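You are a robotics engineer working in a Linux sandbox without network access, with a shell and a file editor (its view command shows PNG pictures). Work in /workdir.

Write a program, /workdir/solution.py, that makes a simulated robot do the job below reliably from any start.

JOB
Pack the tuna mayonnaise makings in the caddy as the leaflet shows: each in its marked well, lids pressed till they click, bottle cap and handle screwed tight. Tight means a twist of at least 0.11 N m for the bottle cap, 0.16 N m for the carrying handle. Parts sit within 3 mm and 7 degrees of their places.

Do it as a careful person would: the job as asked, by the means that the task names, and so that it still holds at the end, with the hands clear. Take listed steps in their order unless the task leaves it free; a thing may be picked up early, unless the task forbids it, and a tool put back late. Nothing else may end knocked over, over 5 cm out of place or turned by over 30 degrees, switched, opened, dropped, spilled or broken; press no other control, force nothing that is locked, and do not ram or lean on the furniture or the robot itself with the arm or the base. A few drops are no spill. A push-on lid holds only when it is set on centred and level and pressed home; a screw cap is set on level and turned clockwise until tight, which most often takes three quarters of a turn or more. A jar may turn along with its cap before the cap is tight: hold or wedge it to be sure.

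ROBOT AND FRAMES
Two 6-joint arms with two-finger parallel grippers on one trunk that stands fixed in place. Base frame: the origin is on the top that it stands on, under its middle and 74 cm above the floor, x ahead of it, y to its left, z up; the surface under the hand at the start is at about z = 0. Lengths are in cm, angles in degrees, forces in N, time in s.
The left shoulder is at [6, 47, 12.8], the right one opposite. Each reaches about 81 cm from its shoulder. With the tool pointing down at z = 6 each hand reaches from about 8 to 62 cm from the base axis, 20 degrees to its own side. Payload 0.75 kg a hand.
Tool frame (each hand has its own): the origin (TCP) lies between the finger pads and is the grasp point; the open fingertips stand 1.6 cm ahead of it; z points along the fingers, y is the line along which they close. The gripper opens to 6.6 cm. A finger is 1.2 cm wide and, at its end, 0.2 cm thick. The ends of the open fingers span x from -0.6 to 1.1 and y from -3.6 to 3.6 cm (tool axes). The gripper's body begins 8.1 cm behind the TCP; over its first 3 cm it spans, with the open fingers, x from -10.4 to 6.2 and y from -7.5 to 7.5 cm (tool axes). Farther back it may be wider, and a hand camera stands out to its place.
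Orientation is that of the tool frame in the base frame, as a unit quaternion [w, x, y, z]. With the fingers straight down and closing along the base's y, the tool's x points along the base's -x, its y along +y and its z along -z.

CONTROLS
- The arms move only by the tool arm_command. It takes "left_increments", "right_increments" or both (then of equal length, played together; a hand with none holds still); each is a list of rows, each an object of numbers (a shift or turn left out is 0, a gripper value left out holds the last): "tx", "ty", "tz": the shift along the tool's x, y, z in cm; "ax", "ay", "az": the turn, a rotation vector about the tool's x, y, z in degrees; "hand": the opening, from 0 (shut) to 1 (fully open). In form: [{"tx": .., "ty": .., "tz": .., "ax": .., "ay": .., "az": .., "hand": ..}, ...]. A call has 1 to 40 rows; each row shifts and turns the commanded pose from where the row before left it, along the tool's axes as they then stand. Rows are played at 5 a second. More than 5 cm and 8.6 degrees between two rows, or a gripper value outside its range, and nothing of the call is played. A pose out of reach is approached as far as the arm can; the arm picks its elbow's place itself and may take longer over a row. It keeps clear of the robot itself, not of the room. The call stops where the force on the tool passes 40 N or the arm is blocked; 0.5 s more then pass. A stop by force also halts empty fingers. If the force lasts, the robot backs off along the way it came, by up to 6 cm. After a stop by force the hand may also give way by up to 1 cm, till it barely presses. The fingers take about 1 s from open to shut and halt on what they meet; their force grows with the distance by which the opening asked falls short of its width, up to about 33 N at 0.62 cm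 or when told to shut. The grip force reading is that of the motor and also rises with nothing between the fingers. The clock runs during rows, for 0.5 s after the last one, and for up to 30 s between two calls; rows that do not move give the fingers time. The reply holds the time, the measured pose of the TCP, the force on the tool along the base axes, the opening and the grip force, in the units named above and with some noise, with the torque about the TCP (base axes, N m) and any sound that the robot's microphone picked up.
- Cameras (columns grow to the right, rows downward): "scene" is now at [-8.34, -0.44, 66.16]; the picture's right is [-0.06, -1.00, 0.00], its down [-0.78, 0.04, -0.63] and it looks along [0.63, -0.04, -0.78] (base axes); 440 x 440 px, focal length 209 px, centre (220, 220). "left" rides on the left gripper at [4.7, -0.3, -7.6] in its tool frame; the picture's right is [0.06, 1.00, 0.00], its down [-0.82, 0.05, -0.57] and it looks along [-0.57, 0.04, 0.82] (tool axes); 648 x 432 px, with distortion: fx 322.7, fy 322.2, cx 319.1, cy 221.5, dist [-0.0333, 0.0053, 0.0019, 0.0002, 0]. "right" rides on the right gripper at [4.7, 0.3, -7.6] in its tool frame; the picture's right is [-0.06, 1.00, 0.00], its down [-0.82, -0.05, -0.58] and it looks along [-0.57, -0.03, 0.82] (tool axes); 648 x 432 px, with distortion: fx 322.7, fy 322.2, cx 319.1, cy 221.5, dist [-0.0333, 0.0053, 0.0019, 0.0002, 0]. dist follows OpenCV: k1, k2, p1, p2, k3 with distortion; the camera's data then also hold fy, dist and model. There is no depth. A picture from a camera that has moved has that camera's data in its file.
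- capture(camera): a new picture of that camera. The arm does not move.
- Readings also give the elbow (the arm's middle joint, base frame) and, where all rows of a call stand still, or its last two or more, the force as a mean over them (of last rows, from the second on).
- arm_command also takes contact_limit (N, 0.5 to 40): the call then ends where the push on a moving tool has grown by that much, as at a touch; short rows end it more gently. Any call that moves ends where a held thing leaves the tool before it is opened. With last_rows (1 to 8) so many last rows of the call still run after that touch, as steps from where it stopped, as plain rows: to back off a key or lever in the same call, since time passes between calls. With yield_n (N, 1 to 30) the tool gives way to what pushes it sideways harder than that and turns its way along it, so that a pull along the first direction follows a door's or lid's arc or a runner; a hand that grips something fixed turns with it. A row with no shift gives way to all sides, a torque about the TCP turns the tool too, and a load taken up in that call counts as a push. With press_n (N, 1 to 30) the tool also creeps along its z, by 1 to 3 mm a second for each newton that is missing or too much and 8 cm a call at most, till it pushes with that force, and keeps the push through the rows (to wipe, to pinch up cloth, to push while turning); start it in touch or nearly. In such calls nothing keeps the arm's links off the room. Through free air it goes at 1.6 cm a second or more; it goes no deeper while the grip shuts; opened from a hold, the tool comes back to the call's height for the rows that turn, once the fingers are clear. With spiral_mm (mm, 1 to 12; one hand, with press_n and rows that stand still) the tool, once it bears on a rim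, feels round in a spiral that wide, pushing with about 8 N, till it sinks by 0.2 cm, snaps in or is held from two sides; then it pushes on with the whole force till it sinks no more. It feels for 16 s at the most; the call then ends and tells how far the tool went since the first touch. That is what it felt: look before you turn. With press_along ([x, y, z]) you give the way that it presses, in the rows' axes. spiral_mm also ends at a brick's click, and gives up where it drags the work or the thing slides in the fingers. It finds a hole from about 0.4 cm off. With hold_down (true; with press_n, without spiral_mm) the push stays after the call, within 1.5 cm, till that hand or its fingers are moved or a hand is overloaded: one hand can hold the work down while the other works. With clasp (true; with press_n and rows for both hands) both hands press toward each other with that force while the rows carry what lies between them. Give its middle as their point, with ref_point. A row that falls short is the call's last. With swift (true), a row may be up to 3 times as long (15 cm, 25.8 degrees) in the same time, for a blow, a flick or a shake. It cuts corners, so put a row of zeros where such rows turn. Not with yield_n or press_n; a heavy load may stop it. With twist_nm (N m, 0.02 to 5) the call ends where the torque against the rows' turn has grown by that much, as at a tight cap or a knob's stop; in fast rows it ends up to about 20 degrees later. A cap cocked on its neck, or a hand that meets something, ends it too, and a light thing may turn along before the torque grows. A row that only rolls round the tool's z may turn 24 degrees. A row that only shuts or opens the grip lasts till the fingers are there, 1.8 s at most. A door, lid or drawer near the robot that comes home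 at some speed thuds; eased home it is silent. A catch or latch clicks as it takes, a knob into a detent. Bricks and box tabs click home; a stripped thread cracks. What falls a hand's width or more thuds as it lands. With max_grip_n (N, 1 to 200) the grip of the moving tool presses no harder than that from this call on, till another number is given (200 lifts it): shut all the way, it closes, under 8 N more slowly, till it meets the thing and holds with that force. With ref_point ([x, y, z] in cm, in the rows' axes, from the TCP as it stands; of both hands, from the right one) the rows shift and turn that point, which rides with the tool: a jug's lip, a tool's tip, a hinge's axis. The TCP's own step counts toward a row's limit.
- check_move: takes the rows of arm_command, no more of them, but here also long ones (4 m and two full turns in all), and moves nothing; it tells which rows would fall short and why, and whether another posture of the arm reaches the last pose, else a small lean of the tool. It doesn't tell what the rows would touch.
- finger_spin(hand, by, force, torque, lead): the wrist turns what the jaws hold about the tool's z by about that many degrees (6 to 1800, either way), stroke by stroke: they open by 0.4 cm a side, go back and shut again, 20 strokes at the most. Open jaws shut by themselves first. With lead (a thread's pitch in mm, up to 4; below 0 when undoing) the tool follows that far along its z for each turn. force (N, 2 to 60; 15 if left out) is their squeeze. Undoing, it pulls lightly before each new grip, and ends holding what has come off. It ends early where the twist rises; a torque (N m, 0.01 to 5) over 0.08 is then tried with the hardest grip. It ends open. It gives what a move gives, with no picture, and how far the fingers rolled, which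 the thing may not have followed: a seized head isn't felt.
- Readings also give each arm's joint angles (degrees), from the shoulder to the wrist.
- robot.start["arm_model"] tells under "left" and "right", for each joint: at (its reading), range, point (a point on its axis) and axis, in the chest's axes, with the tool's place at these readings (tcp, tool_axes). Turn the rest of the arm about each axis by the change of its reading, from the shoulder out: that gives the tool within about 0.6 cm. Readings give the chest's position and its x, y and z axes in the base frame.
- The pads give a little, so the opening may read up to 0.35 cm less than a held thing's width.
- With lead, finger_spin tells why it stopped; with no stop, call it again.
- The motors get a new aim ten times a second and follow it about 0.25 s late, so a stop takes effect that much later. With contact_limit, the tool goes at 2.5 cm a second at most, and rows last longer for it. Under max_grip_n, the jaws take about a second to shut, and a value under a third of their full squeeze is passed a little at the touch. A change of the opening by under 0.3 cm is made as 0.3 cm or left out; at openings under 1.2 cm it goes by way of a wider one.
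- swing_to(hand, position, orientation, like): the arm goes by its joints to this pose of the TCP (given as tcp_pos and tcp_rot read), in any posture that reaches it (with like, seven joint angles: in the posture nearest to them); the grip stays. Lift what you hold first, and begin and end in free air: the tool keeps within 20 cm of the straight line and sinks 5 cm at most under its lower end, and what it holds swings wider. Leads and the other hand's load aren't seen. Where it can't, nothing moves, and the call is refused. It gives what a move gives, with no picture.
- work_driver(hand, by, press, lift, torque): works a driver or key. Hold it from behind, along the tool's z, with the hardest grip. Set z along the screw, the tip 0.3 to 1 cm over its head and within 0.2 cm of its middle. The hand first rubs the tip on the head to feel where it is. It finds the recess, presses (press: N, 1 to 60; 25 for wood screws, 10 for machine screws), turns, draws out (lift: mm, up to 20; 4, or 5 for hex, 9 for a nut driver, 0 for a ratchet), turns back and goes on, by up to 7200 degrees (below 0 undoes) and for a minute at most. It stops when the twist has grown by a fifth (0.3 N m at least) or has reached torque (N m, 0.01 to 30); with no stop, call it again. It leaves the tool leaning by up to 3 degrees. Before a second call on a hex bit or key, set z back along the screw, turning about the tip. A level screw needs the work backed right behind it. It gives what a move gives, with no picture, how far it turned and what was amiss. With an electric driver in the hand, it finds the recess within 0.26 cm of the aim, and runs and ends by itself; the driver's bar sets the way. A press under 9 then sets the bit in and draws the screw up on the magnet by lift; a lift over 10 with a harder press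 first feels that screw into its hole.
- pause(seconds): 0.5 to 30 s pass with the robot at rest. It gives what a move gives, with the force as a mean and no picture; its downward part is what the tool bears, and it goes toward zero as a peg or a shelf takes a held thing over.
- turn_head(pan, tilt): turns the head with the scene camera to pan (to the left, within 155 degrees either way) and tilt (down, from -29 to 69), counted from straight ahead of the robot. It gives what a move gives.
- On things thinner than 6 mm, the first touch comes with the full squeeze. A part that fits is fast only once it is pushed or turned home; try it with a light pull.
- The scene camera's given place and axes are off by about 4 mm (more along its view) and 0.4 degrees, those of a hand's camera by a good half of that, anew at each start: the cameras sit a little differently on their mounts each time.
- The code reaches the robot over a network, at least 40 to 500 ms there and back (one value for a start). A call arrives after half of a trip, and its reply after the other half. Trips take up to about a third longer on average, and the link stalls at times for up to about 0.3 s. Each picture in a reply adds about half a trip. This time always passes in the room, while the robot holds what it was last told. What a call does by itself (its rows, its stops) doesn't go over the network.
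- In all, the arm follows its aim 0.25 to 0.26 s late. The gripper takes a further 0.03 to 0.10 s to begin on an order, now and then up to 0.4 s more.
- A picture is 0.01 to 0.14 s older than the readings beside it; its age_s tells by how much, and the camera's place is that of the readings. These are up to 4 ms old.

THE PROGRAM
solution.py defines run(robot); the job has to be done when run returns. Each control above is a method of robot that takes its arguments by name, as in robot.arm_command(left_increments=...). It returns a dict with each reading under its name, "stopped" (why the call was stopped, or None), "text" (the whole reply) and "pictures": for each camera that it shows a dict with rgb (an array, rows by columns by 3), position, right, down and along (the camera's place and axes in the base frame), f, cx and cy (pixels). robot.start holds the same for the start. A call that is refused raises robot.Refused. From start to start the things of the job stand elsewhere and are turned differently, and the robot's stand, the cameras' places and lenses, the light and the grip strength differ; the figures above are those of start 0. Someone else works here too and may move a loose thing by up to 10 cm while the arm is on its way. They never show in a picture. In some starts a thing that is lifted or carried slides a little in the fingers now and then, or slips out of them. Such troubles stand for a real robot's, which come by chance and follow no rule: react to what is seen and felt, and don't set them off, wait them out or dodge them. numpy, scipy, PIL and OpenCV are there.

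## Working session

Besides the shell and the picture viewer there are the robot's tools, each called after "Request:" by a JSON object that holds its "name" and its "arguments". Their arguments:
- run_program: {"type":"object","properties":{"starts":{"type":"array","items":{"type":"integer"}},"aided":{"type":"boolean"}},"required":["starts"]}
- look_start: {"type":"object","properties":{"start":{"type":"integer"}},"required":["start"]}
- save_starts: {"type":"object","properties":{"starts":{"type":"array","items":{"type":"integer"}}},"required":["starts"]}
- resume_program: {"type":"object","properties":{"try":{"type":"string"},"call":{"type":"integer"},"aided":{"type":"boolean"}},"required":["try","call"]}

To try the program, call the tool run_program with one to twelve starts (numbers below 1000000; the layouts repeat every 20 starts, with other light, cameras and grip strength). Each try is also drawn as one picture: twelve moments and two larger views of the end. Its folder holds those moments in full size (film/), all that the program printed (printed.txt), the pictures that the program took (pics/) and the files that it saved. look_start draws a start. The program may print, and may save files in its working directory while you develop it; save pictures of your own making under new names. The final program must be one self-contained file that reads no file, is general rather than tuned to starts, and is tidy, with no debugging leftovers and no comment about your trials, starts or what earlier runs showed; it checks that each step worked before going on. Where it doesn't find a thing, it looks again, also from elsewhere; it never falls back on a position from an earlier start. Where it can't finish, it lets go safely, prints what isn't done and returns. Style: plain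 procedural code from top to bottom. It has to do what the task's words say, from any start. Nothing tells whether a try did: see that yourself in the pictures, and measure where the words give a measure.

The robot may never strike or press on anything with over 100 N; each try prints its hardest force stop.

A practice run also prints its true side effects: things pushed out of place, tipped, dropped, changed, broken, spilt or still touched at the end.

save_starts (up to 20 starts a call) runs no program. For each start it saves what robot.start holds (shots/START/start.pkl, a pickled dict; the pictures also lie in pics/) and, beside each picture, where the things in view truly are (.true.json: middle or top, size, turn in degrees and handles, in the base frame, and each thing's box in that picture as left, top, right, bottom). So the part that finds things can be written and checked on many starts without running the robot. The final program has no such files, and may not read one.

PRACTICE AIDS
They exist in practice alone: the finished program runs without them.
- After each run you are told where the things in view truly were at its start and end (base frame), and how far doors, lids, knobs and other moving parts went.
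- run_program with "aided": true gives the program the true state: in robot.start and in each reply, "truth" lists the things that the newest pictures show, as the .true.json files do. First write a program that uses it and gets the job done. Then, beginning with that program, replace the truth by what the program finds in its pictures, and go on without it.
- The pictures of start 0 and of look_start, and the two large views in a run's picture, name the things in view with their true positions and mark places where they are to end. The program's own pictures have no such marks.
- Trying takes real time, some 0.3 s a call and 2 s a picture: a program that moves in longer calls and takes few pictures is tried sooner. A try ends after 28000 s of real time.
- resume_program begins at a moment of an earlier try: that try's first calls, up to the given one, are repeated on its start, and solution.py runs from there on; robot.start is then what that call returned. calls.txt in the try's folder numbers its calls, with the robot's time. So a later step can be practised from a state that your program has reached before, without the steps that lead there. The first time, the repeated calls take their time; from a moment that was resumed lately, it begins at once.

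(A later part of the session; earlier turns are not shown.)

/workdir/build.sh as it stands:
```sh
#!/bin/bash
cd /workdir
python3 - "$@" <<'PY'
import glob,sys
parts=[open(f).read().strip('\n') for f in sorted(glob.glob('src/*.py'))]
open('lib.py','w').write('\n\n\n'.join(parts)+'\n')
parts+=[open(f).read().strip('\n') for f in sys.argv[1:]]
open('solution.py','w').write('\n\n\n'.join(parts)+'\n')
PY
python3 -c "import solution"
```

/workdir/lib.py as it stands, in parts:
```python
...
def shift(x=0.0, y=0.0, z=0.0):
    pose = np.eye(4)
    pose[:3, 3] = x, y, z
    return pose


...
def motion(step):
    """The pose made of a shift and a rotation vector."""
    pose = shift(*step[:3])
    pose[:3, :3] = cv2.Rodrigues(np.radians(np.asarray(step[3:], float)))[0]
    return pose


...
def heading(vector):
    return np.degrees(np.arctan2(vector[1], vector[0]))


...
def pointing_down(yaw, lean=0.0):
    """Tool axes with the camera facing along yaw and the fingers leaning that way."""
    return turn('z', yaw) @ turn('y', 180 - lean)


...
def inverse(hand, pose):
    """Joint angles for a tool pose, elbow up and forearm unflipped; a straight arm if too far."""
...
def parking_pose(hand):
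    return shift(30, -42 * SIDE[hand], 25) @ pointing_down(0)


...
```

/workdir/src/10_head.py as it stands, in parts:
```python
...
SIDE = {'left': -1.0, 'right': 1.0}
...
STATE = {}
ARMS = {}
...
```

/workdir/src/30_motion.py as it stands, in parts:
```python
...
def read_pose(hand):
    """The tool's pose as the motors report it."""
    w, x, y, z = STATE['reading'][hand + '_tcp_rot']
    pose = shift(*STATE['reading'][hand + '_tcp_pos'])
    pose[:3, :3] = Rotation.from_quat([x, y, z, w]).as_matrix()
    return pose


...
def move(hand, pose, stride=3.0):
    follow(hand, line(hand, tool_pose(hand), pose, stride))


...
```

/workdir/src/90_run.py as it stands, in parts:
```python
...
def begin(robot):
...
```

```bash
cd /workdir && cat src/80_fitting.py src/90_run.py dev/log.py
```

```text
# ---------------------------------------------------------------- fitting the parts

def bring(hand, goal, mouth):
    """Carries the held part until its foot hovers over the mouth, which is that far above its seat."""
    arm = ARMS[hand]
    tool = grasp_pose(hand, arm['held'], arm['grip'], *goal)
    seat = tool @ arm['grip']
    park(other(hand))
    travel(hand, raised(hand, tool, mouth + 4.5))
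    seat = resight_caddy(check_grip(hand)) @ seat
    hover = shift(z=mouth + 0.7) @ seat @ inv(arm['grip'])
    move(hand, hover, 1.0)
    check_grip(hand)
    settle(hand, shift(z=mouth + 0.4) @ seat @ inv(arm['grip']), 0.07, arm['grip'][:3, 3])
    return seat


def height_over(hand, seat):
    return pose_of(ARMS[hand]['held'])[2, 3] - seat[2, 3]


def lower(hand, seat, height):
    """Lowers the held part to this height over its seat and tells how far above that it stays."""
    move(hand, shift(z=height) @ seat @ inv(ARMS[hand]['grip']), 0.3)
    return height_over(hand, seat) - height


def release_at(hand, seat):
    """Lets the part go and looks at it; tells how far beside and above its seat it is, and how tilted."""
    name = ARMS[hand]['held']
    let_go(hand, packed=True)
    view = photograph(hand)
    seat = resight_caddy(view) @ seat
    look_at(view, name)
    miss = inv(seat) @ pose_of(name)
    return np.hypot(miss[0, 3], miss[1, 3]), miss[2, 3], tilt(miss)


def unpack(name, why):
    set_pose(name, pose_of(name))
    raise Setback(f'the {name} {why}')


def pack_in_well(name):
    """Stands a pot or the bottle in its well."""
    well = shift(*WELLS.get(name, BOTTLE_WELL), -WELL_DEPTH)
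    hand = fetch(name, (STATE['caddy'] @ well, ()))
    seat = bring(hand, (STATE['caddy'] @ well, ()), WELL_DEPTH)
    if lower(hand, seat, WELL_DEPTH - 0.8) > 0.3:
        press(hand, 5, spiral_mm=3)
        if height_over(hand, seat) > WELL_DEPTH - 0.7:
            raise Setback(f'the {name} does not enter its well')
    else:
        lower(hand, seat, 0.0)
    beside, above, lean = release_at(hand, seat)
    if beside > 0.55 or above > 0.7 or lean > 6:
        unpack(name, 'does not stand in its well')
    offset = np.clip(0.6 * (THINGS[name]['pose'] - well)[:2, 3], -0.12, 0.12)
    THINGS[name]['pose'] = shift(*offset) @ well @ turn('z', heading(THINGS[name]['pose'][:2, 0]))


def choose_lid(goal):
    """The loose lid that is easiest to bring to this goal."""
    loose = [name for name, thing in THINGS.items() if thing['kind'] == 'lid' and not thing['packed']]
    known = [name for name in loose if pose_of(name) is not None]
    held = [name for name in known if holder(name)]
    if held or len(known) < len(loose):
        return (held + [name for name in loose if name not in known])[0]
    return max(known, key=lambda name: (carrying_plan(name, goal) or {'ease': -9})['ease'])


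def press_lid(hand, name, heard_before):
    """Presses on the lid's middle with shut fingers, harder each time, and tells if it has clicked."""
    def clicked():
        return any('snap' in sound or 'click' in sound for sound in STATE['sounds'][heard_before:])

    top = tool_pose(hand)
    top[:3, 3] += apply(pose_of(name), (0, 0, HEIGHT['lid'] + 0.6)) - apply(top, (PAD_X, 0, TIP_Z))
    set_opening(hand, 0)
    move(hand, top, 1.0)
    settle(hand, top, 0.15)
    for force in (10, 16, 22, 27, 30):
        press(hand, force, 10)
        if clicked():
            break
    move(hand, raised(hand, top, 5), 1.0)
    return clicked()


def close_pot(pot):
    """Sets a lid on the pot and presses it home."""
    name = choose_lid((pose_of(pot) @ shift(z=LID_SEAT), (pot,)))
    hand = fetch(name, (pose_of(pot) @ shift(z=LID_SEAT), (pot,)))
    seat = bring(hand, (pose_of(pot) @ shift(z=LID_SEAT), (pot,)), 0.7)
    heard_before = len(STATE['sounds'])
    lower(hand, seat, 0.1)
    press(hand, 5)
    beside, above, lean = release_at(hand, seat)
    if beside > 0.5 or lean > 8:
        unpack(name, f'does not lie true on the {pot} pot')
    if not press_lid(hand, name, heard_before):
        unpack(name, f'did not click on the {pot} pot')


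def screw_tight(hand, seat):
    """Turns the held part clockwise in strokes until it holds against the twist; tells how far it went."""
    name, grip = ARMS[hand]['held'], ARMS[hand]['grip']
    pitch, twist = THREADS[name][2:]
    axis = shift(seat[0, 3], seat[1, 3], tool_pose(hand)[2, 3]) @ pointing_down(0)
    turned, resisted = 0.0, False
    while turned < 2400:
        squeeze(hand, 200)
        if opening(hand) < width_of(name, grip) - 0.7:
            raise Setback(f'the {name} has left the fingers')
        if resisted:
            angle, stopped = roll(hand, 30, 2, pitch, twist_nm=twist)
            turned += angle
            if stopped and angle < 12:
                return turned
        angle, resisted = roll(hand, 150 - SIDE[hand] * read_joints(hand)[5], 8, pitch, twist_nm=twist)
        turned += max(angle, 10.0)
        set_opening(hand, open_width(name, grip))
        roll(hand, -150 - SIDE[hand] * read_joints(hand)[5], 22)
        spin = heading((inv(axis) @ tool_pose(hand))[:2, 0])
        settle(hand, axis @ shift(z=pitch * turned / 360) @ turn('z', spin), 0.1, (0, 0, 1))
    return None


def screw_on(name, base):
    """Sets the cap on the bottle, or the handle on the stud, and screws it tight."""
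    def goal():
        foot = pose_of(base) if base in THINGS else STATE['caddy'] @ shift(*STUD)
        return foot @ shift(z=THREADS[name][0]), (base,)

    hand = fetch(name, goal())
    seat = bring(hand, goal(), 0.8)
    lower(hand, seat, 0.3)
    press(hand, 5)
    if height_over(hand, seat) > 0.35:
        press(hand, 5, spiral_mm=3)
    miss = pose_of(name)[:3, 3] - seat[:3, 3]
    if np.hypot(miss[0], miss[1]) > 0.5 or abs(miss[2]) > 0.4:
        raise Setback(f'the {name} does not sit on the {base}')
    turned = screw_tight(hand, seat)
    tight = seat @ shift(z=THREADS[name][1] - THREADS[name][0])
    ARMS[hand]['grip'] = inv(tool_pose(hand)) @ tight
    beside, above, lean = release_at(hand, tight)
    print('    screwed', name, turned, beside, above, lean)
    if beside > 0.6 or lean > 7:
        unpack(name, f'has not taken on the {base}')
    if turned is None or (turned < 250 and above > 0.3):
        print(f'Not sure: the {name} may not be tight.')
# ---------------------------------------------------------------- the job

def begin(robot):
    STATE.clear()
    STATE.update({'robot': robot, 'reading': robot.start, 'sounds': [], 'caddy in doubt': False})
    for hand in SIDE:
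        shoulder = np.add(robot.start['chest position'], robot.start['arm_model'][hand]['point'][1])
        ARMS[hand] = {'shoulder': shoulder, 'offsets': np.zeros(6), 'mount': np.zeros(6),
                      'lead': np.zeros(6), 'held': None}
    kinds = {**{name: 'pot' for name in WELLS}, 'bottle': 'bottle', 'cap': 'cap',
             **{f'lid {number}': 'lid' for number in range(1, 6)}, 'handle': 'handle'}
    for name, kind in kinds.items():
        THINGS[name] = {'kind': kind, 'pose': None, 'packed': False, 'last seen': None}


def get_ready():
    """Finds the caddy, calibrates both hands on it and finds the parts."""
    for hand in SIDE:
        move(hand, parking_pose(hand))
    locate_caddy()
    calibrate()
    survey()
    for name in THINGS:
        if pose_of(name) is None:
            try:
                search(name)
            except Setback as setback:
                print(f'Setback: {setback}.')


def regroup():
    """After a setback: notes what has left the fingers and lifts the hands clear."""
    call('pause', seconds=1.0)
    for hand, arm in ARMS.items():
        name = arm['held']
        if name and abs(opening(hand) - width_of(name, arm['grip'])) > 0.7:
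            lose(name)
            arm['held'] = None
        low = tool_pose(hand)[2, 3] < 20
        if low and not arm['held']:
            set_opening(hand, min(opening(hand) + 1.5, FULL_OPENING))
        if low:
            move(hand, raised(hand, tool_pose(hand), 5), 1.0)
    if STATE['caddy in doubt']:
        refind_caddy()


def persist(step, *arguments):
    """Tries a step until it works, a few times at the most; tells if it did."""
    for attempt in range(6):
        try:
            if attempt:
                regroup()
            step(*arguments)
            return True
        except Setback as setback:
            print(f'Setback: {setback}.')
    return False


def clear_away():
    """Sets down whatever is still held and takes the hands out of the way."""
    for hand in SIDE:
        if ARMS[hand]['held']:
            set_aside(hand)
        park(hand)


def run(robot):
    begin(robot)
    steps = [('finding the caddy and the parts', get_ready)]
    steps += [(f'the {name} pot in its well', pack_in_well, name) for name in WELLS]
    steps += [(f'the lid on the {name} pot', close_pot, name) for name in ('olive', 'cucumber', 'tomato', 'mayonnaise', 'tuna')]
    steps += [('the bottle in its well', pack_in_well, 'bottle'), ('the cap on the bottle', screw_on, 'cap', 'bottle'),
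              ('the handle on its stud', screw_on, 'handle', 'stud')]
    while steps and persist(*steps[0][1:]):
        steps.pop(0)
    if 'caddy' in STATE:
        persist(clear_away)
    print('Not done: ' + ', '.join(step[0] for step in steps) + '.' if steps else 'The caddy is packed.')
import pickle, os, time, sys
np.set_printoptions(precision=2, suppress=True, linewidth=200)
DEV = {'calls': 0, 'truth': None, 'log': open('log.txt', 'w', buffering=1)}
def log(*a): print('[%d]' % DEV['calls'], *a, file=DEV['log'])
_print = print
def print(*a, **k):
    _print(*a, **k)
    if 'file' not in k: _print('[%d] >>' % DEV['calls'], *a, file=DEV['log'])
_photograph, _call = photograph, call
def call(control, **arguments):
    reply = _call(control, **arguments)
    DEV['calls'] += control != 'check_move'
    if control == 'capture': DEV['raw'] = reply['pictures'][arguments['camera']]; DEV['truth'] = reply.get('truth')
    if reply.get('stopped') and 'twist_nm' not in arguments: log('STOP', control, reply['stopped'])
    for l in reply['text'].split('\n'):
        if l.startswith('heard'): log(l)
    return reply
def photograph(camera):
    view = _photograph(camera)
    os.makedirs('views', exist_ok=True)
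    raw = dict(DEV['raw']); raw['rgb'] = cv2.imencode('.png', raw['rgb'])[1]
    pickle.dump(dict(raw=raw, camera=camera, reading={k: v for k, v in STATE['reading'].items() if k not in ('pictures', 'truth')},
                     truth=DEV['truth'], arms=ARMS, things=THINGS, tag=DEV.get('tag'),
                     state={k: v for k, v in STATE.items() if k not in ('robot', 'reading')}), open('views/%04d.pkl' % DEV['calls'], 'wb'))
    return view
def kind_of(n): return 'pot' if n.endswith(' pot') else {'pot lid':'lid','bottle cap':'cap','lemon juice bottle':'bottle','carrying handle':'handle'}.get(n)
def true_frame():
    if 'true_caddy' not in STATE:
        c = [t for t in DEV['truth'] if t['name'] == 'wooden caddy']
        if not c: return np.eye(4)
        STATE['true_caddy'] = shift(31.75, round(c[0]['centre'][1]), 4.2)
    return STATE['table'] @ shift(z=CADDY_TOP) @ inv(STATE['true_caddy'])
def tell(name, truth=None):
    truth = truth or DEV['truth']; P = pose_of(name)
    if P is None: return name + ' unknown'
    k = THINGS[name]['kind']; mine = middle_of(k, P); best = None
    for t in truth or ():
        if kind_of(t['name']) == k and (k != 'pot' or name in t['name']):
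            c = apply(true_frame(), t['centre']); d = np.linalg.norm(c - mine)
            if best is None or d < best[0]: best = (d, c, t)
    if best is None: return '%s mine %s tilt %.1f' % (name, mine, tilt(P))
    return '%s true %s t%d | err %s tilt %.1f' % (name, best[2]['centre'], best[2]['tilt'], mine - best[1], tilt(P))
def _q():
    r = STATE.get('last'); return '%d/%.2f/%.2f' % (r['agree'], r['share'], r.get('rating', 0)) if r else '-'
def _wrap(fn, after, before=None):
    orig = globals()[fn]
    def w(*a, **k):
        if before: before(*a, **k)
        r = orig(*a, **k)
        if after: after(r, *a, **k)
        return r
    globals()[fn] = w
def _tag(t): DEV['tag'] = t
def _step(step, *a):
    _tag(step.__name__); log('==', step.__name__, *a, 'cpu %.0f t %.0f' % (time.process_time(), STATE['reading']['time_s']))
    pickle.dump(dict(arms=ARMS, things=THINGS, state={k: v for k, v in STATE.items() if k not in ('robot', 'reading')}), open('state_%d.pkl' % DEV['calls'], 'wb'))
_wrap('persist', None, _step)
_wrap('calibrate', lambda r: log('cal', ARMS['left']['offsets'], ARMS['right']['offsets'], step_of(STATE['caddy'])), lambda: _tag('cal'))
_wrap('survey', lambda r: [log('survey', tell(n, STATE['robot'].start.get('truth'))) for n in THINGS], lambda: _tag('survey'))
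_wrap('identify', lambda r, name, views: log('identify', name, len(views), '%.2f' % rating(r), r and middle_of(THINGS[name]['kind'], r['pose'])))
_wrap('search', lambda r, name: log('found', tell(name)), lambda name: log('search', name))
_wrap('lose', None, lambda name: log('LOSE', _q(), tell(name)))
_wrap('look_at', lambda r, view, name: log('look', _q(), tell(name)))
_wrap('check_grip', lambda r, hand: log('grip', _q(), tell(ARMS[hand]['held'])))
_wrap('pick', None, lambda hand, name, grip: log('pick', hand, name, 'lean %.0f' % (180 - tilt(grip))))
_wrap('close_on', lambda r, hand, name, grasp: log('closed', opening(hand), 'q', read_joints(hand)))
_wrap('resight_caddy', lambda r, view: log('caddy', _q(), step_of(inv(STATE['table'] @ shift(z=CADDY_TOP)) @ STATE['caddy'])))
_wrap('lower', lambda r, hand, seat, h: log('lower %.1f lag %.2f' % (h, r), pose_of(ARMS[hand]['held'])[:2, 3] - seat[:2, 3]))
_wrap('press', lambda r, hand, f, *a, **k: log('press', f, k or '', STATE['reading'][hand + '_force'], apply(inv(STATE['caddy']), tool_pose(hand)[:3, 3])))
_wrap('roll', lambda r, hand, angle, step, *a, **k: k and log('roll %.0f' % r[0], r[1], STATE['reading'][hand + '_moment'], apply(inv(STATE['caddy']), tool_pose(hand)[:3, 3])))
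_wrap('release_at', lambda r, hand, seat: log('released beside %.2f above %.2f lean %.1f' % r))
for _f in ('restage', 'hand_over', 'set_aside', 'refind_caddy', 'regroup'): _wrap(_f, None, lambda *a, _f=_f: log('--', _f, *a[:1]))
```

```bash
cd /workdir && ls runs | tail -8 && cat runs/021_start7/log.txt | cut -c1-200 | head -230
```

```text
015_start0
016_start0
017_start0
018_start0
019_start0
020_start0
021_start3
021_start7
[0] == get_ready cpu 0 t 0
[45] cal [ 1.46  0.42 -0.52 -4.46  0.98  0.75] [ 2.64  0.45 -0.21 -5.37 -0.88  5.37] [31.41 -2.88  4.2  -0.    0.    0.33]
[70] identify mayonnaise 12 0.79 [36.94 25.68  3.81]
[70] identify olive 12 0.78 [ 42.59 -38.54   3.73]
[70] identify cucumber 12 0.78 [28.15 24.21  3.51]
[70] identify tuna 12 0.70 [ 25.9  -22.24   3.54]
[70] identify tomato 12 0.88 [31.73 16.26  3.43]
[70] identify bottle 12 0.66 [54.46 26.88  4.32]
[70] identify cap 12 0.79 [ 29.99 -32.21   2.07]
[70] identify lid 1 12 0.86 [ 36.58 -26.45   1.86]
[70] identify lid 2 12 0.97 [45.15 27.98  1.85]
[70] identify lid 3 12 0.94 [47.47 -3.01  1.79]
[70] identify lid 4 12 0.89 [ 23.58 -31.85   1.85]
[70] identify lid 5 12 0.59 [ 51.03 -32.9    1.74]
[70] identify handle 12 0.67 [ 46.69 -11.56   2.57]
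[70] survey mayonnaise true [37.2, 25.5, 3.6] t0 | err [0.25 0.03 0.21] tilt 0.0
[70] survey olive true [42.6, -38.7, 3.6] t0 | err [ 0.12 -0.02  0.13] tilt 0.2
[70] survey cucumber true [28.3, 24.1, 3.6] t0 | err [ 0.35  0.01 -0.09] tilt 0.1
[70] survey tuna true [26.0, -22.0, 3.6] t0 | err [ 0.13 -0.33 -0.06] tilt 0.1
[70] survey tomato true [32.0, 16.0, 3.6] t0 | err [ 0.19  0.14 -0.17] tilt 0.1
[70] survey bottle true [54.7, 26.6, 4.3] t0 | err [0.28 0.03 0.02] tilt 0.2
[70] survey cap true [30.0, -32.1, 2.1] t0 | err [ 0.16 -0.22 -0.03] tilt 0.0
[70] survey lid 1 true [36.6, -26.4, 1.8] t0 | err [ 0.19 -0.2   0.06] tilt 1.1
[70] survey lid 2 true [45.2, 27.7, 1.8] t0 | err [0.48 0.09 0.05] tilt 0.2
[70] survey lid 3 true [47.7, -3.0, 1.8] t0 | err [ 0.12 -0.22 -0.01] tilt 0.3
[70] survey lid 4 true [23.5, -31.7, 1.8] t0 | err [ 0.26 -0.22  0.05] tilt 2.9
[70] survey lid 5 true [51.3, -33.2, 1.7] t25 | err [-0.1   0.07  0.04] tilt 11.7
[70] survey handle true [47.1, -11.8, 2.5] t86 | err [-0.12  0.03  0.07] tilt 86.6
[70] == pack_in_well mayonnaise cpu 32 t 147
[70] pick left mayonnaise lean 10
[74] look 88/0.85/0.85 mayonnaise true [37.2, 25.5, 3.6] t0 | err [ 0.32 -0.02  0.26] tilt 0.2
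[79] look 96/0.92/0.92 mayonnaise true [37.2, 25.5, 3.6] t0 | err [0.33 0.   0.21] tilt 0.2
[82] closed 4.69 q [ 33.2   5.6 117.7   3.6  45.9   5. ]
[84] grip 66/0.96/0.00 mayonnaise true [37.2, 25.6, 6.6] t1 | err [ 0.31 -0.04  0.12] tilt 0.9
[86] grip 47/0.68/0.00 mayonnaise true [37.8, -2.9, 10.9] t1 | err [-0.09  0.03 -0.01] tilt 0.8
[86] caddy 94/1.00/0.00 [-0.07  0.   -0.03 -0.    0.01 -0.06]
[88] grip 34/0.50/0.00 mayonnaise true [37.7, -3.0, 6.5] t0 | err [-0.23  0.31  0.33] tilt 3.8
[90] lower 1.0 lag 0.92 [-0.07 -0.  ]
[91] STOP arm_command stopped in row 8 (left hand): it sank and bears again, or is held from two sides; the commanded pose is now the measured one
[91] press 5 {'spiral_mm': 3} [1.1, -1.0, 3.8] [5.9  0.04 2.77]
[94] caddy 135/0.90/0.00 [-0.06 -0.05  0.05 -0.03  0.03  0.01]
[94] look 49/0.64/0.64 mayonnaise true [37.7, -3.1, 4.8] t0 | err [-0.07 -0.01  0.13] tilt 2.1
[94] released beside 0.14 above 0.09 lean 2.1
[94] == pack_in_well olive cpu 33 t 210
[94] pick right olive lean 10
[98] look 84/0.81/0.81 olive true [42.6, -38.7, 3.6] t0 | err [0.26 0.04 0.07] tilt 0.4
[104] look 80/0.77/0.77 olive true [42.6, -38.7, 3.6] t0 | err [0.29 0.09 0.01] tilt 0.4
[107] closed 4.49 q [ 10.7   6.  116.7   4.7  48.2  -1.6]
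[109] grip 58/0.81/0.00 olive true [42.3, -39.0, 6.2] t1 | err [ 0.43  0.12 -0.35] tilt 1.5
[111] grip 42/0.58/0.00 olive true [37.4, 4.5, 10.4] t1 | err [ 0.04  0.23 -0.3 ] tilt 1.0
[111] caddy 73/1.00/0.00 [-0.09  0.04 -0.01  0.   -0.01  0.04]
[113] grip 32/0.45/0.00 olive true [37.5, 5.3, 6.4] t1 | err [-0.31 -0.29  0.09] tilt 5.6
[121] lower 1.0 lag 0.77 [0.11 0.32]
[122] STOP arm_command stopped in row 8 (right hand): it sank and bears again, or is held from two sides; the commanded pose is now the measured one
[122] press 5 {'spiral_mm': 3} [-1.2, -2.1, 0.8] [5.73 8.03 3.88]
[125] caddy 82/1.00/0.00 [-0.12  0.08 -0.01  0.   -0.   -0.12]
[125] look 40/0.51/0.51 olive true [37.5, 5.1, 5.4] t17 | err [-0.17 -0.01 -0.17] tilt 1.5
[125] released beside 0.49 above 0.44 lean 1.5
[125] == pack_in_well cucumber cpu 35 t 269
[125] pick left cucumber lean 20
[129] look 84/0.80/0.80 cucumber true [28.3, 24.1, 3.6] t0 | err [0.32 0.03 0.15] tilt 0.4
[132] look 88/0.84/0.84 cucumber true [28.3, 24.1, 3.6] t0 | err [0.32 0.02 0.19] tilt 0.6
[137] closed 4.67 q [ 43.5  -9.2 137.2   7.8  31.6  -8.6]
[139] grip 64/0.89/0.00 cucumber true [28.2, 24.2, 6.5] t0 | err [0.31 0.02 0.23] tilt 0.7
[141] grip 47/0.65/0.00 cucumber true [27.8, -11.7, 10.6] t1 | err [-0.25  0.15 -0.09] tilt 1.3
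[141] caddy 87/0.96/0.00 [-0.16  0.08 -0.07  0.01  0.02 -0.11]
[143] grip 38/0.53/0.00 cucumber true [27.6, -11.5, 5.9] t1 | err [-0.27  0.17  0.03] tilt 1.9
[145] lower 1.0 lag 0.32 [-0.05  0.27]
[146] press 5 {'spiral_mm': 3} [0.6, -6.0, 6.4] [-4.08 -8.34  2.91]
[149] caddy 98/0.96/0.00 [-0.1   0.02 -0.04  0.01  0.02 -0.07]
[149] look 45/0.59/0.59 cucumber true [27.6, -11.5, 4.8] t0 | err [-0.16  0.14  0.04] tilt 1.0
[149] released beside 0.09 above 0.08 lean 1.0
[149] == pack_in_well tuna cpu 36 t 324
[149] pick right tuna lean 0
[153] look 71/0.69/0.69 tuna true [26.1, -22.1, 3.6] t0 | err [ 0.13 -0.1  -0.26] tilt 0.3
[158] look 69/0.66/0.66 tuna true [26.1, -22.1, 3.6] t0 | err [ 0.1  -0.03 -0.16] tilt 0.4
[163] closed 4.67 q [ 48.9   1.9 121.9   5.2  56.6  -4. ]
[165] grip 52/0.71/0.00 tuna true [25.9, -22.3, 6.2] t0 | err [ 0.13 -0.02 -0.18] tilt 1.1
[167] grip 49/0.67/0.00 tuna true [27.6, -2.8, 11.3] t0 | err [-0.07 -0.05 -0.14] tilt 0.1
[167] caddy 129/0.96/0.00 [ 0.01 -0.12  0.02  0.   -0.   -0.02]
[169] grip 42/0.61/0.00 tuna true [27.5, -2.9, 7.3] t0 | err [-0.24 -0.44  0.29] tilt 5.5
[180] lower 1.0 lag 0.90 [0.14 0.35]
[181] press 5 {'spiral_mm': 3} [-5.6, -8.6, 6.7] [-4.25 -0.07  3.98]
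[181] >> Setback: the tuna does not enter its well.
[181] -- regroup
[185] grip 60/0.79/0.00 tuna true [27.9, -2.8, 11.1] t12 | err [-0.02 -0.   -0.17] tilt 11.6
[185] caddy 99/0.84/0.00 [ 0.02 -0.08  0.04  0.01  0.   -0.1 ]
[187] grip 40/0.54/0.00 tuna true [27.6, -2.7, 8.1] t1 | err [-0.03 -0.01 -0.13] tilt 0.7
[193] lower 1.0 lag 0.17 [0.13 0.03]
[194] lower 0.0 lag -0.08 [0.06 0.04]
[197] caddy 191/0.98/0.00 [ 0.03 -0.11 -0.01  0.01 -0.01  0.09]
[197] look 56/0.67/0.67 tuna true [27.7, -3.0, 4.8] t0 | err [-0.15 -0.08 -0.25] tilt 0.4
[197] released beside 0.06 above -0.24 lean 0.4
[197] == pack_in_well tomato cpu 38 t 398
[197] pick left tomato lean 0
[201] look 79/0.76/0.76 tomato true [32.1, 15.9, 3.6] t0 | err [ 0.16 -0.01 -0.17] tilt 0.1
[204] look 72/0.69/0.69 tomato true [32.1, 15.9, 3.6] t0 | err [ 0.17  0.02 -0.08] tilt 0.2
[209] closed 4.69 q [ 48.9  15.8 102.4   4.3  60.8  -0.5]
[211] grip 64/0.88/0.00 tomato true [31.7, 16.1, 6.0] t1 | err [ 0.23  0.04 -0.01] tilt 1.3
[213] grip 31/0.44/0.00 tomato true [27.7, 5.2, 11.4] t1 | err [ 0.05  0.08 -0.09] tilt 0.2
[213] caddy 152/0.90/0.00 [ 0.11 -0.03  0.    0.01 -0.01 -0.05]
[215] grip 29/0.40/0.00 tomato true [27.8, 5.1, 7.9] t2 | err [ 0.06 -0.03 -0.02] tilt 1.7
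[221] lower 1.0 lag 0.65 [ 0.34 -0.26]
[222] STOP arm_command stopped in row 8 (left hand): it sank and bears again, or is held from two sides; the commanded pose is now the measured one
[222] press 5 {'spiral_mm': 3} [-1.6, 1.8, -0.1] [-4.07  8.34  2.73]
[225] caddy 205/0.93/0.00 [ 0.11 -0.04  0.03  0.01 -0.01 -0.03]
[225] look 45/0.58/0.58 tomato true [27.6, 5.4, 4.8] t0 | err [-0.    0.06 -0.1 ] tilt 0.5
[225] released beside 0.02 above -0.14 lean 0.6
[225] == close_pot olive cpu 39 t 442
[225] pick left lid 2 lean 0
[228] look 103/0.92/0.92 lid 2 true [45.3, 27.6, 1.8] t0 | err [ 0.34 -0.04  0.04] tilt 1.3
[231] look 107/0.93/0.93 lid 2 true [45.3, 27.6, 1.8] t0 | err [ 0.34 -0.04  0.01] tilt 0.5
[233] closed 5.46 q [24.8 23.4 96.6  4.4 58.3 -4.3]
[235] grip 89/0.89/0.00 lid 2 true [44.6, 27.6, 4.3] t1 | err [ 0.4  -0.01  0.12] tilt 1.0
[237] grip 82/0.82/0.00 lid 2 true [37.5, 5.4, 12.3] t1 | err [ 0.08 -0.    0.02] tilt 1.1
[237] caddy 78/1.00/0.00 [ 0.12 -0.1   0.02 -0.    0.01 -0.06]
[239] grip 89/0.89/0.00 lid 2 true [37.6, 5.0, 8.7] t1 | err [ 0.1  -0.03  0.01] tilt 0.4
[242] lower 0.1 lag 0.11 [ 0.05 -0.  ]
[243] press 5  [0.5, -0.5, 8.1] [6.17 8.19 3.93]
[246] caddy 125/0.97/0.00 [ 0.15 -0.07  0.02  0.    0.01 -0.07]
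[246] look 96/0.83/0.83 lid 2 true [37.7, 5.3, 7.1] t0 | err [0.09 0.02 0.06] tilt 0.1
[246] released beside 0.05 above 0.04 lean 0.1
[252] press 10  [0.6, 1.9, 9.9] [6.39 7.93 5.06]
[253] heard: snap
[253] press 16  [-1.2, 5.0, 17.3] [6.39 7.94 4.94]
[254] == close_pot cucumber cpu 41 t 485
[254] pick right lid 1 lean 0
[258] look 101/0.89/0.89 lid 1 true [36.7, -26.5, 1.8] t0 | err [ 0.19  0.03 -0.05] tilt 0.2
[263] look 106/0.93/0.93 lid 1 true [36.7, -26.5, 1.8] t0 | err [ 0.16  0.07 -0.05] tilt 0.3
[265] closed 5.44 q [ 31.5  12.9 112.5   5.   54.9  -1.2]
[267] grip 73/0.72/0.00 lid 1 true [36.3, -26.7, 4.4] t0 | err [ 0.24  0.03 -0.07] tilt 0.5
[269] grip 68/0.67/0.00 lid 1 true [27.7, -11.5, 12.2] t1 | err [0.08 0.01 0.03] tilt 0.5
[269] caddy 155/0.99/0.00 [ 0.12 -0.1   0.01 -0.02 -0.01 -0.05]
[271] grip 85/0.83/0.00 lid 1 true [27.8, -11.2, 8.9] t0 | err [-0.02 -0.    0.01] tilt 0.4
[273] lower 0.1 lag -0.09 [-0.09  0.04]
[274] press 5  [0.4, 0.7, 6.1] [-4.11 -8.31  4.34]
[277] caddy 176/0.94/0.00 [ 0.15 -0.11  0.03 -0.01 -0.02 -0.05]
[277] look 110/0.96/0.96 lid 1 true [27.6, -11.5, 7.1] t0 | err [ 0.05 -0.06  0.09] tilt 0.2
[277] released beside 0.03 above 0.05 lean 0.2
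[281] press 10  [-0.2, -2.1, 12.0] [-4.05 -8.08  5.07]
[282] press 16  [0.9, -2.0, 17.3] [-4.06 -8.06  5.07]
[283] heard: snap
[283] press 22  [-2.4, -4.8, 23.5] [-4.08 -8.09  4.96]
[284] == close_pot tomato cpu 43 t 536
[284] pick right lid 5 lean 0
[287] look 112/0.95/0.95 lid 5 true [51.5, -33.3, 1.7] t25 | err [ 0.18  0.12 -0.19] tilt 24.5
[292] look 86/0.75/0.75 lid 5 true [51.5, -33.3, 1.7] t25 | err [ 0.19  0.18 -0.25] tilt 24.7
[296] closed 5.44 q [ 12.3  50.7  50.9  10.4 103.   -0.7]
[298] grip 83/0.81/0.00 lid 5 true [51.3, -33.3, 4.5] t25 | err [ 0.27  0.22 -0.24] tilt 24.9
[298] >> Setback: the right hand has no clear way.
[298] -- regroup
[300] >> Setback: the right hand has no clear way.
[300] -- regroup
[304] grip 65/0.64/0.00 lid 5 true [27.5, 5.1, 12.1] t1 | err [-0.08 -0.06  0.11] tilt 1.8
[304] caddy 73/1.00/0.00 [ 0.04 -0.06  0.09  0.   -0.01  0.06]
[306] grip 77/0.75/0.00 lid 5 true [27.5, 5.4, 7.6] t1 | err [-0.16 -0.02  0.09] tilt 0.1
[319] lower 0.1 lag 0.54 [0.05 0.09]
[320] press 5  [2.6, 6.4, 6.5] [-4.04  8.77  4.79]
[323] caddy 102/0.97/0.00 [-0.   -0.12  0.08  0.01 -0.01 -0.01]
[323] look 105/0.90/0.90 lid 5 true [27.7, 5.5, 7.1] t0 | err [-0.11 -0.08  0.12] tilt 0.4
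[323] released beside 0.10 above 0.04 lean 0.4
[328] press 10  [1.7, 3.4, 12.3] [-4.05  8.88  5.09]
[329] heard: snap
[329] press 16  [0.0, -3.8, 16.8] [-4.1   8.85  5.02]
[330] == close_pot mayonnaise cpu 46 t 602
[330] pick right lid 4 lean 0
[333] look 103/0.88/0.88 lid 4 true [23.6, -31.8, 1.8] t0 | err [ 0.25 -0.11  0.04] tilt 0.7
[338] look 99/0.87/0.87 lid 4 true [23.6, -31.8, 1.8] t0 | err [ 0.23 -0.03 -0.01] tilt 0.3
[341] closed 5.47 q [ 38.1  -8.4 140.8   5.5  49.3  -4.8]
[343] grip 74/0.74/0.00 lid 4 true [23.3, -31.8, 4.7] t0 | err [ 0.28 -0.04  0.04] tilt 0.4
[345] grip 60/0.60/0.00 lid 4 true [38.0, -3.3, 12.3] t0 | err [-0.    0.06  0.02] tilt 0.3
[345] caddy 84/0.99/0.00 [ 0.05 -0.03 -0.01 -0.01 -0.01 -0.16]
[347] grip 77/0.77/0.00 lid 4 true [38.1, -3.0, 8.6] t0 | err [-0.1   0.08 -0.02] tilt 0.2
[358] lower 0.1 lag -0.07 [-0.06 -0.02]
[359] press 5  [4.1, 5.8, 7.3] [6.13 0.04 4.13]
[362] caddy 111/0.97/0.00 [ 0.05 -0.02 -0.02 -0.01 -0.01 -0.12]
[362] look 99/0.87/0.87 lid 4 true [37.8, -3.2, 7.1] t0 | err [-0.07  0.07 -0.  ] tilt 0.7
[362] released beside 0.04 above 0.02 lean 0.7
[365] press 10  [0.2, -1.3, 12.1] [6.22 0.23 5.13]
[366] press 16  [1.1, 0.2, 17.2] [6.25 0.32 5.1 ]
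[367] heard: snap
[367] press 22  [-0.5, -2.1, 25.1] [6.24 0.34 5.  ]
[368] == close_pot tuna cpu 48 t 655
[368] pick right lid 3 lean 10
[371] look 106/0.89/0.89 lid 3 true [47.8, -3.1, 1.8] t0 | err [-0.06  0.2  -0.05] tilt 0.2
[378] look 108/0.92/0.92 lid 3 true [47.8, -3.1, 1.8] t0 | err [-0.09  0.23 -0.05] tilt 0.1
[380] closed 5.51 q [44.7 52.9 43.3  4.2 75.1  2.6]
[382] grip 87/0.87/0.00 lid 3 true [47.6, -3.2, 3.4] t1 | err [-0.07  0.17 -0.03] tilt 0.9
[384] grip 74/0.75/0.00 lid 3 true [27.9, -3.2, 12.7] t1 | err [-0.04 -0.02  0.13] tilt 0.7
[384] caddy 79/0.87/0.00 [ 0.05 -0.06  0.02  0.02  0.01 -0.05]
[386] grip 75/0.75/0.00 lid 3 true [27.7, -3.0, 9.2] t2 | err [-0.06  0.01  0.11] tilt 1.2
[394] lower 0.1 lag 0.89 [0.06 0.13]
[395] press 5  [-0.3, 0.5, 5.5] [-4.11  0.25  4.15]
[398] caddy 114/0.89/0.00 [ 0.03 -0.07  0.04  0.02  0.01 -0.09]
[398] look 114/0.96/0.96 lid 3 true [27.6, -3.0, 7.1] t0 | err [-0.01  0.01  0.09] tilt 0.2
[398] released beside 0.05 above 0.05 lean 0.2
[403] press 10  [-1.5, -2.0, 11.0] [-3.91  0.48  5.24]
[404] heard: snap
[404] press 16  [-2.3, -5.5, 18.4] [-3.95  0.47  5.12]
[405] == pack_in_well bottle cpu 49 t 703
[405] pick left bottle lean 28
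[409] look 106/0.70/0.70 bottle true [54.7, 26.6, 4.3] t0 | err [ 0.28 -0.08  0.01] tilt 0.3
[415] look 107/0.73/0.73 bottle true [54.7, 26.6, 4.3] t0 | err [ 0.26 -0.08 -0.01] tilt 0.3
[419] closed 4.03 q [ 14.2  24.9  92.8  30.9  42.4 -58.1]
[421] grip 83/0.70/0.00 bottle true [54.5, 26.7, 6.6] t1 | err [ 0.28 -0.05  0.  ] tilt 0.5
[423] grip 77/0.65/0.00 bottle true [37.4, -10.6, 12.9] t2 | err [-0.43 -0.31 -0.11] tilt 1.7
[423] caddy 27/1.00/0.00 [-0.36 -0.25 -0.04  0.    0.   -0.42]
[425] grip 71/0.60/0.00 bottle true [37.7, -11.7, 7.8] t1 | err [-0.24  0.08 -0.09] tilt 2.3
[438] lower 1.0 lag 0.61 [0.13 0.08]
[439] STOP arm_command stopped in row 8 (left hand): it sank and bears again, or is held from two sides; the commanded pose is now the measured one
[439] press 5 {'spiral_mm': 3} [-6.5, 9.7, -2.2] [ 6.27 -7.96  4.13]
[442] caddy 61/0.88/0.00 [-0.08  0.03  0.02  0.    0.01 -0.22]
[442] look 99/0.79/0.79 bottle true [37.8, -11.5, 6.7] t0 | err [-0.17  0.15 -0.04] tilt 0.6
[442] released beside 0.10 above -0.02 lean 0.6
[442] == screw_on cap bottle cpu 50 t 758
[442] pick right cap lean 0
[446] look 28/0.50/0.50 cap true [30.1, -32.2, 2.1] t0 | err [ 0.21 -0.07 -0.05] tilt 0.0
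[449] look 54/0.96/0.96 cap true [30.1, -32.2, 2.1] t0 | err [ 0.21 -0.01 -0.06] tilt 0.0
[451] closed 2.91 q [ 28.9  -1.  131.3   5.4  50.6  -3.8]
[453] grip 30/0.97/0.00 cap true [29.9, -32.4, 4.6] t0 | err [0.23 0.   0.01] tilt 0.2
[455] grip 31/0.97/0.00 cap true [37.6, -11.4, 16.1] t1 | err [-0.03  0.02 -0.06] tilt 0.6
[455] caddy 68/0.61/0.00 [ 0.16 -0.05 -0.08 -0.   -0.   -0.07]
[457] grip 32/0.97/0.00 cap true [37.9, -11.3, 12.5] t0 | err [-0.04  0.04  0.02] tilt 0.1
[470] lower 0.3 lag 0.27 [0.01 0.08]
[471] press 5  [0.5, -0.8, 5.9] [ 6.1  -8.35  8.34]
[473] roll 158 False [-0.09, 0.15, 0.12] [ 6.04 -8.34  8.15]
[479] roll 299 False [-0.07, 0.1, 0.13] [ 6.07 -8.42  8.22]
[485] roll 263 True [0.1, -0.06, -0.14] [ 6.02 -8.42  7.79]
[489] roll 4 True [0.06, 0.04, -0.09] [ 5.95 -8.48  7.68]
[492] caddy 135/0.85/0.00 [ 0.19 -0.02  0.07  0.03  0.01 -0.07]
```

```bash
cd /workdir && cat off.py zoom.py mont.py && ls runs/021_start7 runs/021_start7/film && head -30 runs/021_start7/calls.txt
```

```text
"""offline helpers: load saved views"""
import pickle, glob, cv2, numpy as np, lib
from lib import *
from mont import mont
np.set_printoptions(precision=2, suppress=True, linewidth=200)
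def load(f, arms=None):
    d = pickle.load(open(f, 'rb'))
    raw = dict(d['raw']); raw['rgb'] = cv2.imdecode(raw['rgb'], 1)
    STATE.update(d['state']); STATE['reading'] = d['reading']
    ARMS.update(arms or d['arms']); THINGS.clear(); THINGS.update(d['things'])
    STATE.setdefault('sounds', [])
    if 'table' not in d['state'] and 'caddy' in STATE: STATE['table'] = STATE['caddy'] @ shift(z=-CADDY_TOP)
    for t in THINGS.values(): t.setdefault('packed', False)
    v = make_view(raw, d['camera'] if d['camera'] in SIDE else None)
    v.update(truth=d['truth'], tag=d['tag'], rgb=raw['rgb'], file=f)
    return v
def files(run): return sorted(glob.glob(f'runs/{run}/views/*.pkl'))
def draw(v, items, scale=1.0, mask=True):
    im = np.ascontiguousarray(v['rgb'][:, :, ::-1])
    if mask:
        cs, _ = cv2.findContours((v['free'] < 0.5).astype(np.uint8), cv2.RETR_LIST, cv2.CHAIN_APPROX_NONE); cv2.drawContours(im, cs, -1, (90, 60, 0), 1)
    im = cv2.resize(im, None, fx=scale, fy=scale, interpolation=cv2.INTER_CUBIC)
    for pose, outline, *col in items:
        if not len(outline): continue
        for p in project(v, apply(pose, outline[:, :3])):
            cv2.circle(im, tuple(np.round(((p + 0.5) * scale - 0.5) * 8).astype(int)), 6, col[0] if col else (0, 255, 255), -1, cv2.LINE_AA, 3)
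    im = np.ascontiguousarray(im[::-1, ::-1]) if v['hand'] else im
    cv2.putText(im, v['file'].split('/')[1][-7:] + ' ' + v['file'][-8:-4] + ' ' + str(v['hand']) + ' ' + str(v['tag']), (5, 16), 0, 0.5, (0, 255, 255), 1)
    return im
def kind_of(n): return 'pot' if n.endswith(' pot') else {'pot lid':'lid','bottle cap':'cap','lemon juice bottle':'bottle','carrying handle':'handle'}.get(n)
from off import *
def crop(v, c, half, size=300, items=()):
    c=np.asarray(c,float); p=project(v,c); d=np.linalg.norm(c-v['camera'][:3,3]); r=half*v['focal'][0]/d*1.15
    k=size/(2*r); M=np.array([[k,0,size/2-k*p[0]],[0,k,size/2-k*p[1]]])
    im=cv2.warpAffine(np.ascontiguousarray(v['rgb'][:,:,::-1]),M,(size,size),flags=cv2.INTER_CUBIC)
    for pose,o,*col in items:
        if len(o):
            for q in project(v,apply(pose,o[:,:3])):
                cv2.circle(im,tuple(np.round((M@np.r_[q,1])*8).astype(int)),9,col[0] if col else (0,255,255),-1,cv2.LINE_AA,3)
    return np.ascontiguousarray(im[::-1,::-1])
def seen(v,c,m=30):
    p=project(v,np.asarray(c,float)); loc=apply(inv(v['camera']),c)
    return loc[2]>3 and m<p[0]<648-m and m<p[1]<432-m and v['free'][int(p[1])-m//2:int(p[1])+m//2,int(p[0])-m//2:int(p[0])+m//2].min()>0.5
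import sys, cv2, numpy as np, os
def mont(files, out='v/a.png', cols=3, scale=1.0, rot=True):
    ims=[]
    for f in files:
        im=cv2.imread(f) if isinstance(f,str) else f
        if isinstance(f,str) and rot and 'scene' not in f and 'film' not in f: im=np.ascontiguousarray(im[::-1,::-1])
        if scale!=1: im=cv2.resize(im,None,fx=scale,fy=scale,interpolation=cv2.INTER_CUBIC if scale>1 else cv2.INTER_AREA)
        if isinstance(f,str): cv2.putText(im,os.path.basename(f)[:-4],(5,18),0,0.55,(0,255,255),2)
        ims.append(im)
    H=max(i.shape[0] for i in ims); W=max(i.shape[1] for i in ims)
    rows=(len(ims)+cols-1)//cols
    o=np.zeros((rows*H,min(cols,len(ims))*W,3),np.uint8)
    for k,i in enumerate(ims):
        o[k//cols*H:k//cols*H+i.shape[0],k%cols*W:k%cols*W+i.shape[1]]=i
    cv2.imwrite(out,o)
if __name__=='__main__':
    mont(sys.argv[4:],sys.argv[1],int(sys.argv[2]),float(sys.argv[3]))
runs/021_start7:
calls.txt
film
film.png
log.txt
pics
printed.txt
solution.py
state_0.pkl
state_125.pkl
state_149.pkl
state_197.pkl
state_225.pkl
state_254.pkl
state_284.pkl
state_330.pkl
state_368.pkl
state_405.pkl
state_442.pkl
state_492.pkl
state_70.pkl
state_94.pkl
state_943.pkl
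views

runs/021_start7/film:
00_0s.png
01_57s.png
02_100s.png
03_181s.png
04_298s.png
05_475s.png
06_660s.png
07_907s.png
08_1125s.png
09_1393s.png
10_1631s.png
11_1992s.png
1 3.2 s arm_command
2 4.6 s arm_command
3 4.6 s capture
4 10.1 s arm_command
5 10.1 s capture
6 14.4 s arm_command
7 14.5 s capture
8 18.7 s arm_command
9 18.8 s capture
10 21.9 s arm_command
11 21.9 s capture
12 26.0 s arm_command
13 26.1 s capture
14 30.2 s arm_command
15 30.2 s capture
16 35.3 s arm_command
17 35.3 s capture
18 39.0 s arm_command
19 39.1 s capture
20 42.7 s arm_command
21 42.8 s capture
22 47.3 s arm_command
23 47.4 s capture
24 51.6 s arm_command
25 51.6 s capture
26 57.5 s arm_command
27 61.6 s arm_command
28 61.7 s capture
29 66.3 s arm_command
30 66.3 s capture
```

```bash
cd /workdir && cat > dev/servo1.py <<'EOF'
import pickle
np.set_printoptions(precision=2, suppress=True, linewidth=200)
REC = []
CMD = {}
_call = call
def call(control, **a):
    reply = _call(control, **a)
    for hand in SIDE:
        for row in a.get(hand + '_increments', ()):
            CMD[hand] = CMD[hand] @ motion([row.get(k, 0) for k in ('tx', 'ty', 'tz', 'ax', 'ay', 'az')])
        if hand + '_increments' in a:
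            REC.append(dict(tag=STATE.get('tag'), hand=hand, cmd=inverse(hand, CMD[hand]), q=inverse(hand, read_pose(hand)), pose=read_pose(hand), goal=STATE.get('goal'), lead=ARMS[hand]['lead'].copy(), stopped=reply['stopped']))
    return reply
def run(robot):
    begin(robot)
    for hand in SIDE: CMD[hand] = read_pose(hand)
    for hand in SIDE: move(hand, parking_pose(hand))
    for hand, side in SIDE.items():
        for (x, y, lean) in ((27.5, 0, 0), (37.7, -side * 8.5, 0), (37.7, side * 6, 20)):
            yaw = heading(np.array([x, y, 0]) - ARMS[hand]['shoulder'])
            base = shift(x, y, 18) @ pointing_down(yaw, lean)
            for mode in ('settle', 'staged', 'fine'):
                STATE['tag'] = 'go'
                move(hand, shift(-2, -side * 4, 5) @ base)
                move(hand, shift(z=4.5) @ base)
                STATE['tag'] = mode
                def go(h, stride):
                    STATE['goal'] = shift(z=h) @ base
                    move(hand, STATE['goal'], stride)
                if mode == 'settle':
                    go(0.7, 1.0)
                    for k in range(6): go(0.4, 3)
                    go(-0.8, 0.3)
                elif mode == 'staged':
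                    for h in (2.5, 1.6, 1.0, 0.6, 0.25, -0.1, -0.8): go(h, 0.3)
                else:
                    go(1.5, 0.5)
                    for h in np.arange(1.3, -0.3, -0.15): go(h, 0.3)
        move(hand, parking_pose(hand))
    pickle.dump(REC, open('rec.pkl', 'wb'))
EOF
./build.sh dev/servo1.py
```

```text
(no output)
```

Request:
{"name": "run_program", "arguments": {"starts": [3,7]}}

```text
start 3: the program ran to its end; ended at 235 s after 202 calls; force stops 0; side effects: none; picture: runs/022_start3/film.png
truly, at the start (base frame, cm): red tomato pot middle [32.0, 16.0, 3.6], turned -90.0 degrees; yellow tuna pot middle [28.0, -21.3, 3.6], turned 0.0 degrees; green cucumber pot middle [37.5, 33.7, 3.6], turned 63.0 degrees; purple olive pot middle [32.5, -39.5, 3.6], turned -148.0 degrees; blue mayonnaise pot middle [48.9, 31.2, 3.6], turned -92.0 degrees; lemon juice bottle middle [46.7, 3.6, 5.5], turned -61.0 degrees; pot lid middle [40.0, -22.0, 1.8], turned -90.0 degrees; pot lid middle [42.3, -37.4, 1.8], turned -113.0 degrees; pot lid middle [34.9, 23.7, 1.8], turned 159.0 degrees; pot lid middle [53.3, 23.0, 1.2], turned 99.0 degrees; pot lid middle [33.7, -30.8, 1.8], turned 1.0 degrees; carrying handle middle [46.0, -8.8, 2.5], turned 9.0 degrees; wooden caddy middle [31.8, -3.0, 3.4], turned -90.0 degrees; makings board middle [36.0, -3.0, 1.4], turned -90.0 degrees; caddy leaflet middle [62.6, -5.8, 13.3], turned -91.0 degrees
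truly, at the end (base frame, cm): red tomato pot middle [32.0, 16.0, 3.6], turned -90.0 degrees; yellow tuna pot middle [28.0, -21.3, 3.6], turned 0.0 degrees; green cucumber pot middle [37.5, 33.7, 3.6], turned 63.0 degrees; purple olive pot middle [32.5, -39.5, 3.6], turned -148.0 degrees; blue mayonnaise pot middle [48.9, 31.2, 3.6], turned -92.0 degrees; lemon juice bottle middle [46.7, 3.6, 5.5], turned -61.0 degrees; pot lid middle [40.0, -22.0, 1.8], turned -90.0 degrees; pot lid middle [42.3, -37.4, 1.8], turned -113.0 degrees; pot lid middle [34.9, 23.7, 1.8], turned 159.0 degrees; pot lid middle [53.3, 23.0, 1.2], turned 99.0 degrees; pot lid middle [33.7, -30.8, 1.8], turned 1.0 degrees; bottle cap middle [49.0, -39.7, 2.1], turned -178.0 degrees; carrying handle middle [46.0, -8.8, 2.5], turned 9.0 degrees; small orange t-shirt middle [17.2, 71.8, 3.2], its own corners (two of the hem, then the upper outer ends) [[25.1, 72.3, 0.1], [17.9, 71.5, 0.1], [12.2, 81.7, 0.1], [22.6, 64.1, 0.1]], the middle of its top edge [8.8, 74.1, 0.5], 20% lying open; wooden caddy middle [31.8, -3.0, 3.4], turned -90.0 degrees

start 7: the program ran to its end; ended at 228 s after 202 calls; force stops 0; side effects: none; picture: runs/022_start7/film.png
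truly, at the start (base frame, cm): red tomato pot middle [32.0, 16.0, 3.6], turned -90.0 degrees; yellow tuna pot middle [26.0, -22.0, 3.6], turned 18.0 degrees; green cucumber pot middle [28.3, 24.1, 3.6], turned 87.0 degrees; purple olive pot middle [42.6, -38.7, 3.6], turned 95.0 degrees; blue mayonnaise pot middle [37.2, 25.5, 3.6], turned -86.0 degrees; lemon juice bottle middle [54.7, 26.6, 4.3], turned 123.0 degrees; pot lid middle [23.5, -31.7, 1.8], turned 100.0 degrees; pot lid middle [51.3, -33.2, 1.7], turned -157.0 degrees; pot lid middle [45.2, 27.7, 1.8], turned -133.0 degrees; pot lid middle [47.7, -3.0, 1.8], turned -114.0 degrees; pot lid middle [36.6, -26.4, 1.8], turned -116.0 degrees; bottle cap middle [30.0, -32.1, 2.1], turned 3.0 degrees; carrying handle middle [47.1, -11.8, 2.5], turned 50.0 degrees; wooden caddy middle [31.7, -3.0, 3.4], turned -90.0 degrees; makings board middle [36.0, -3.0, 1.4], turned -90.0 degrees; caddy leaflet middle [63.2, -3.6, 13.3], turned -90.0 degrees
truly, at the end (base frame, cm): red tomato pot middle [32.0, 16.0, 3.6], turned -90.0 degrees; yellow tuna pot middle [26.0, -22.0, 3.6], turned 18.0 degrees; green cucumber pot middle [28.3, 24.1, 3.6], turned 87.0 degrees; purple olive pot middle [42.6, -38.7, 3.6], turned 95.0 degrees; blue mayonnaise pot middle [37.2, 25.5, 3.6], turned -86.0 degrees; lemon juice bottle middle [54.7, 26.6, 4.3], turned 123.0 degrees; pot lid middle [23.5, -31.7, 1.8], turned 100.0 degrees; pot lid middle [51.3, -33.2, 1.7], turned -157.0 degrees; pot lid middle [45.2, 27.7, 1.8], turned -133.0 degrees; pot lid middle [47.7, -3.0, 1.8], turned -114.0 degrees; pot lid middle [36.6, -26.4, 1.8], turned -116.0 degrees; bottle cap middle [30.0, -32.1, 2.1], turned 3.0 degrees; carrying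 handle middle [47.1, -11.8, 2.5], turned 50.0 degrees; small orange t-shirt middle [17.2, 71.8, 3.2], its own corners (two of the hem, then the upper outer ends) [[25.1, 72.3, 0.1], [17.9, 71.5, 0.1], [12.3, 81.7, 0.1], [22.7, 64.1, 0.1]], the middle of its top edge [8.8, 74.1, 0.5], 20% lying open
```

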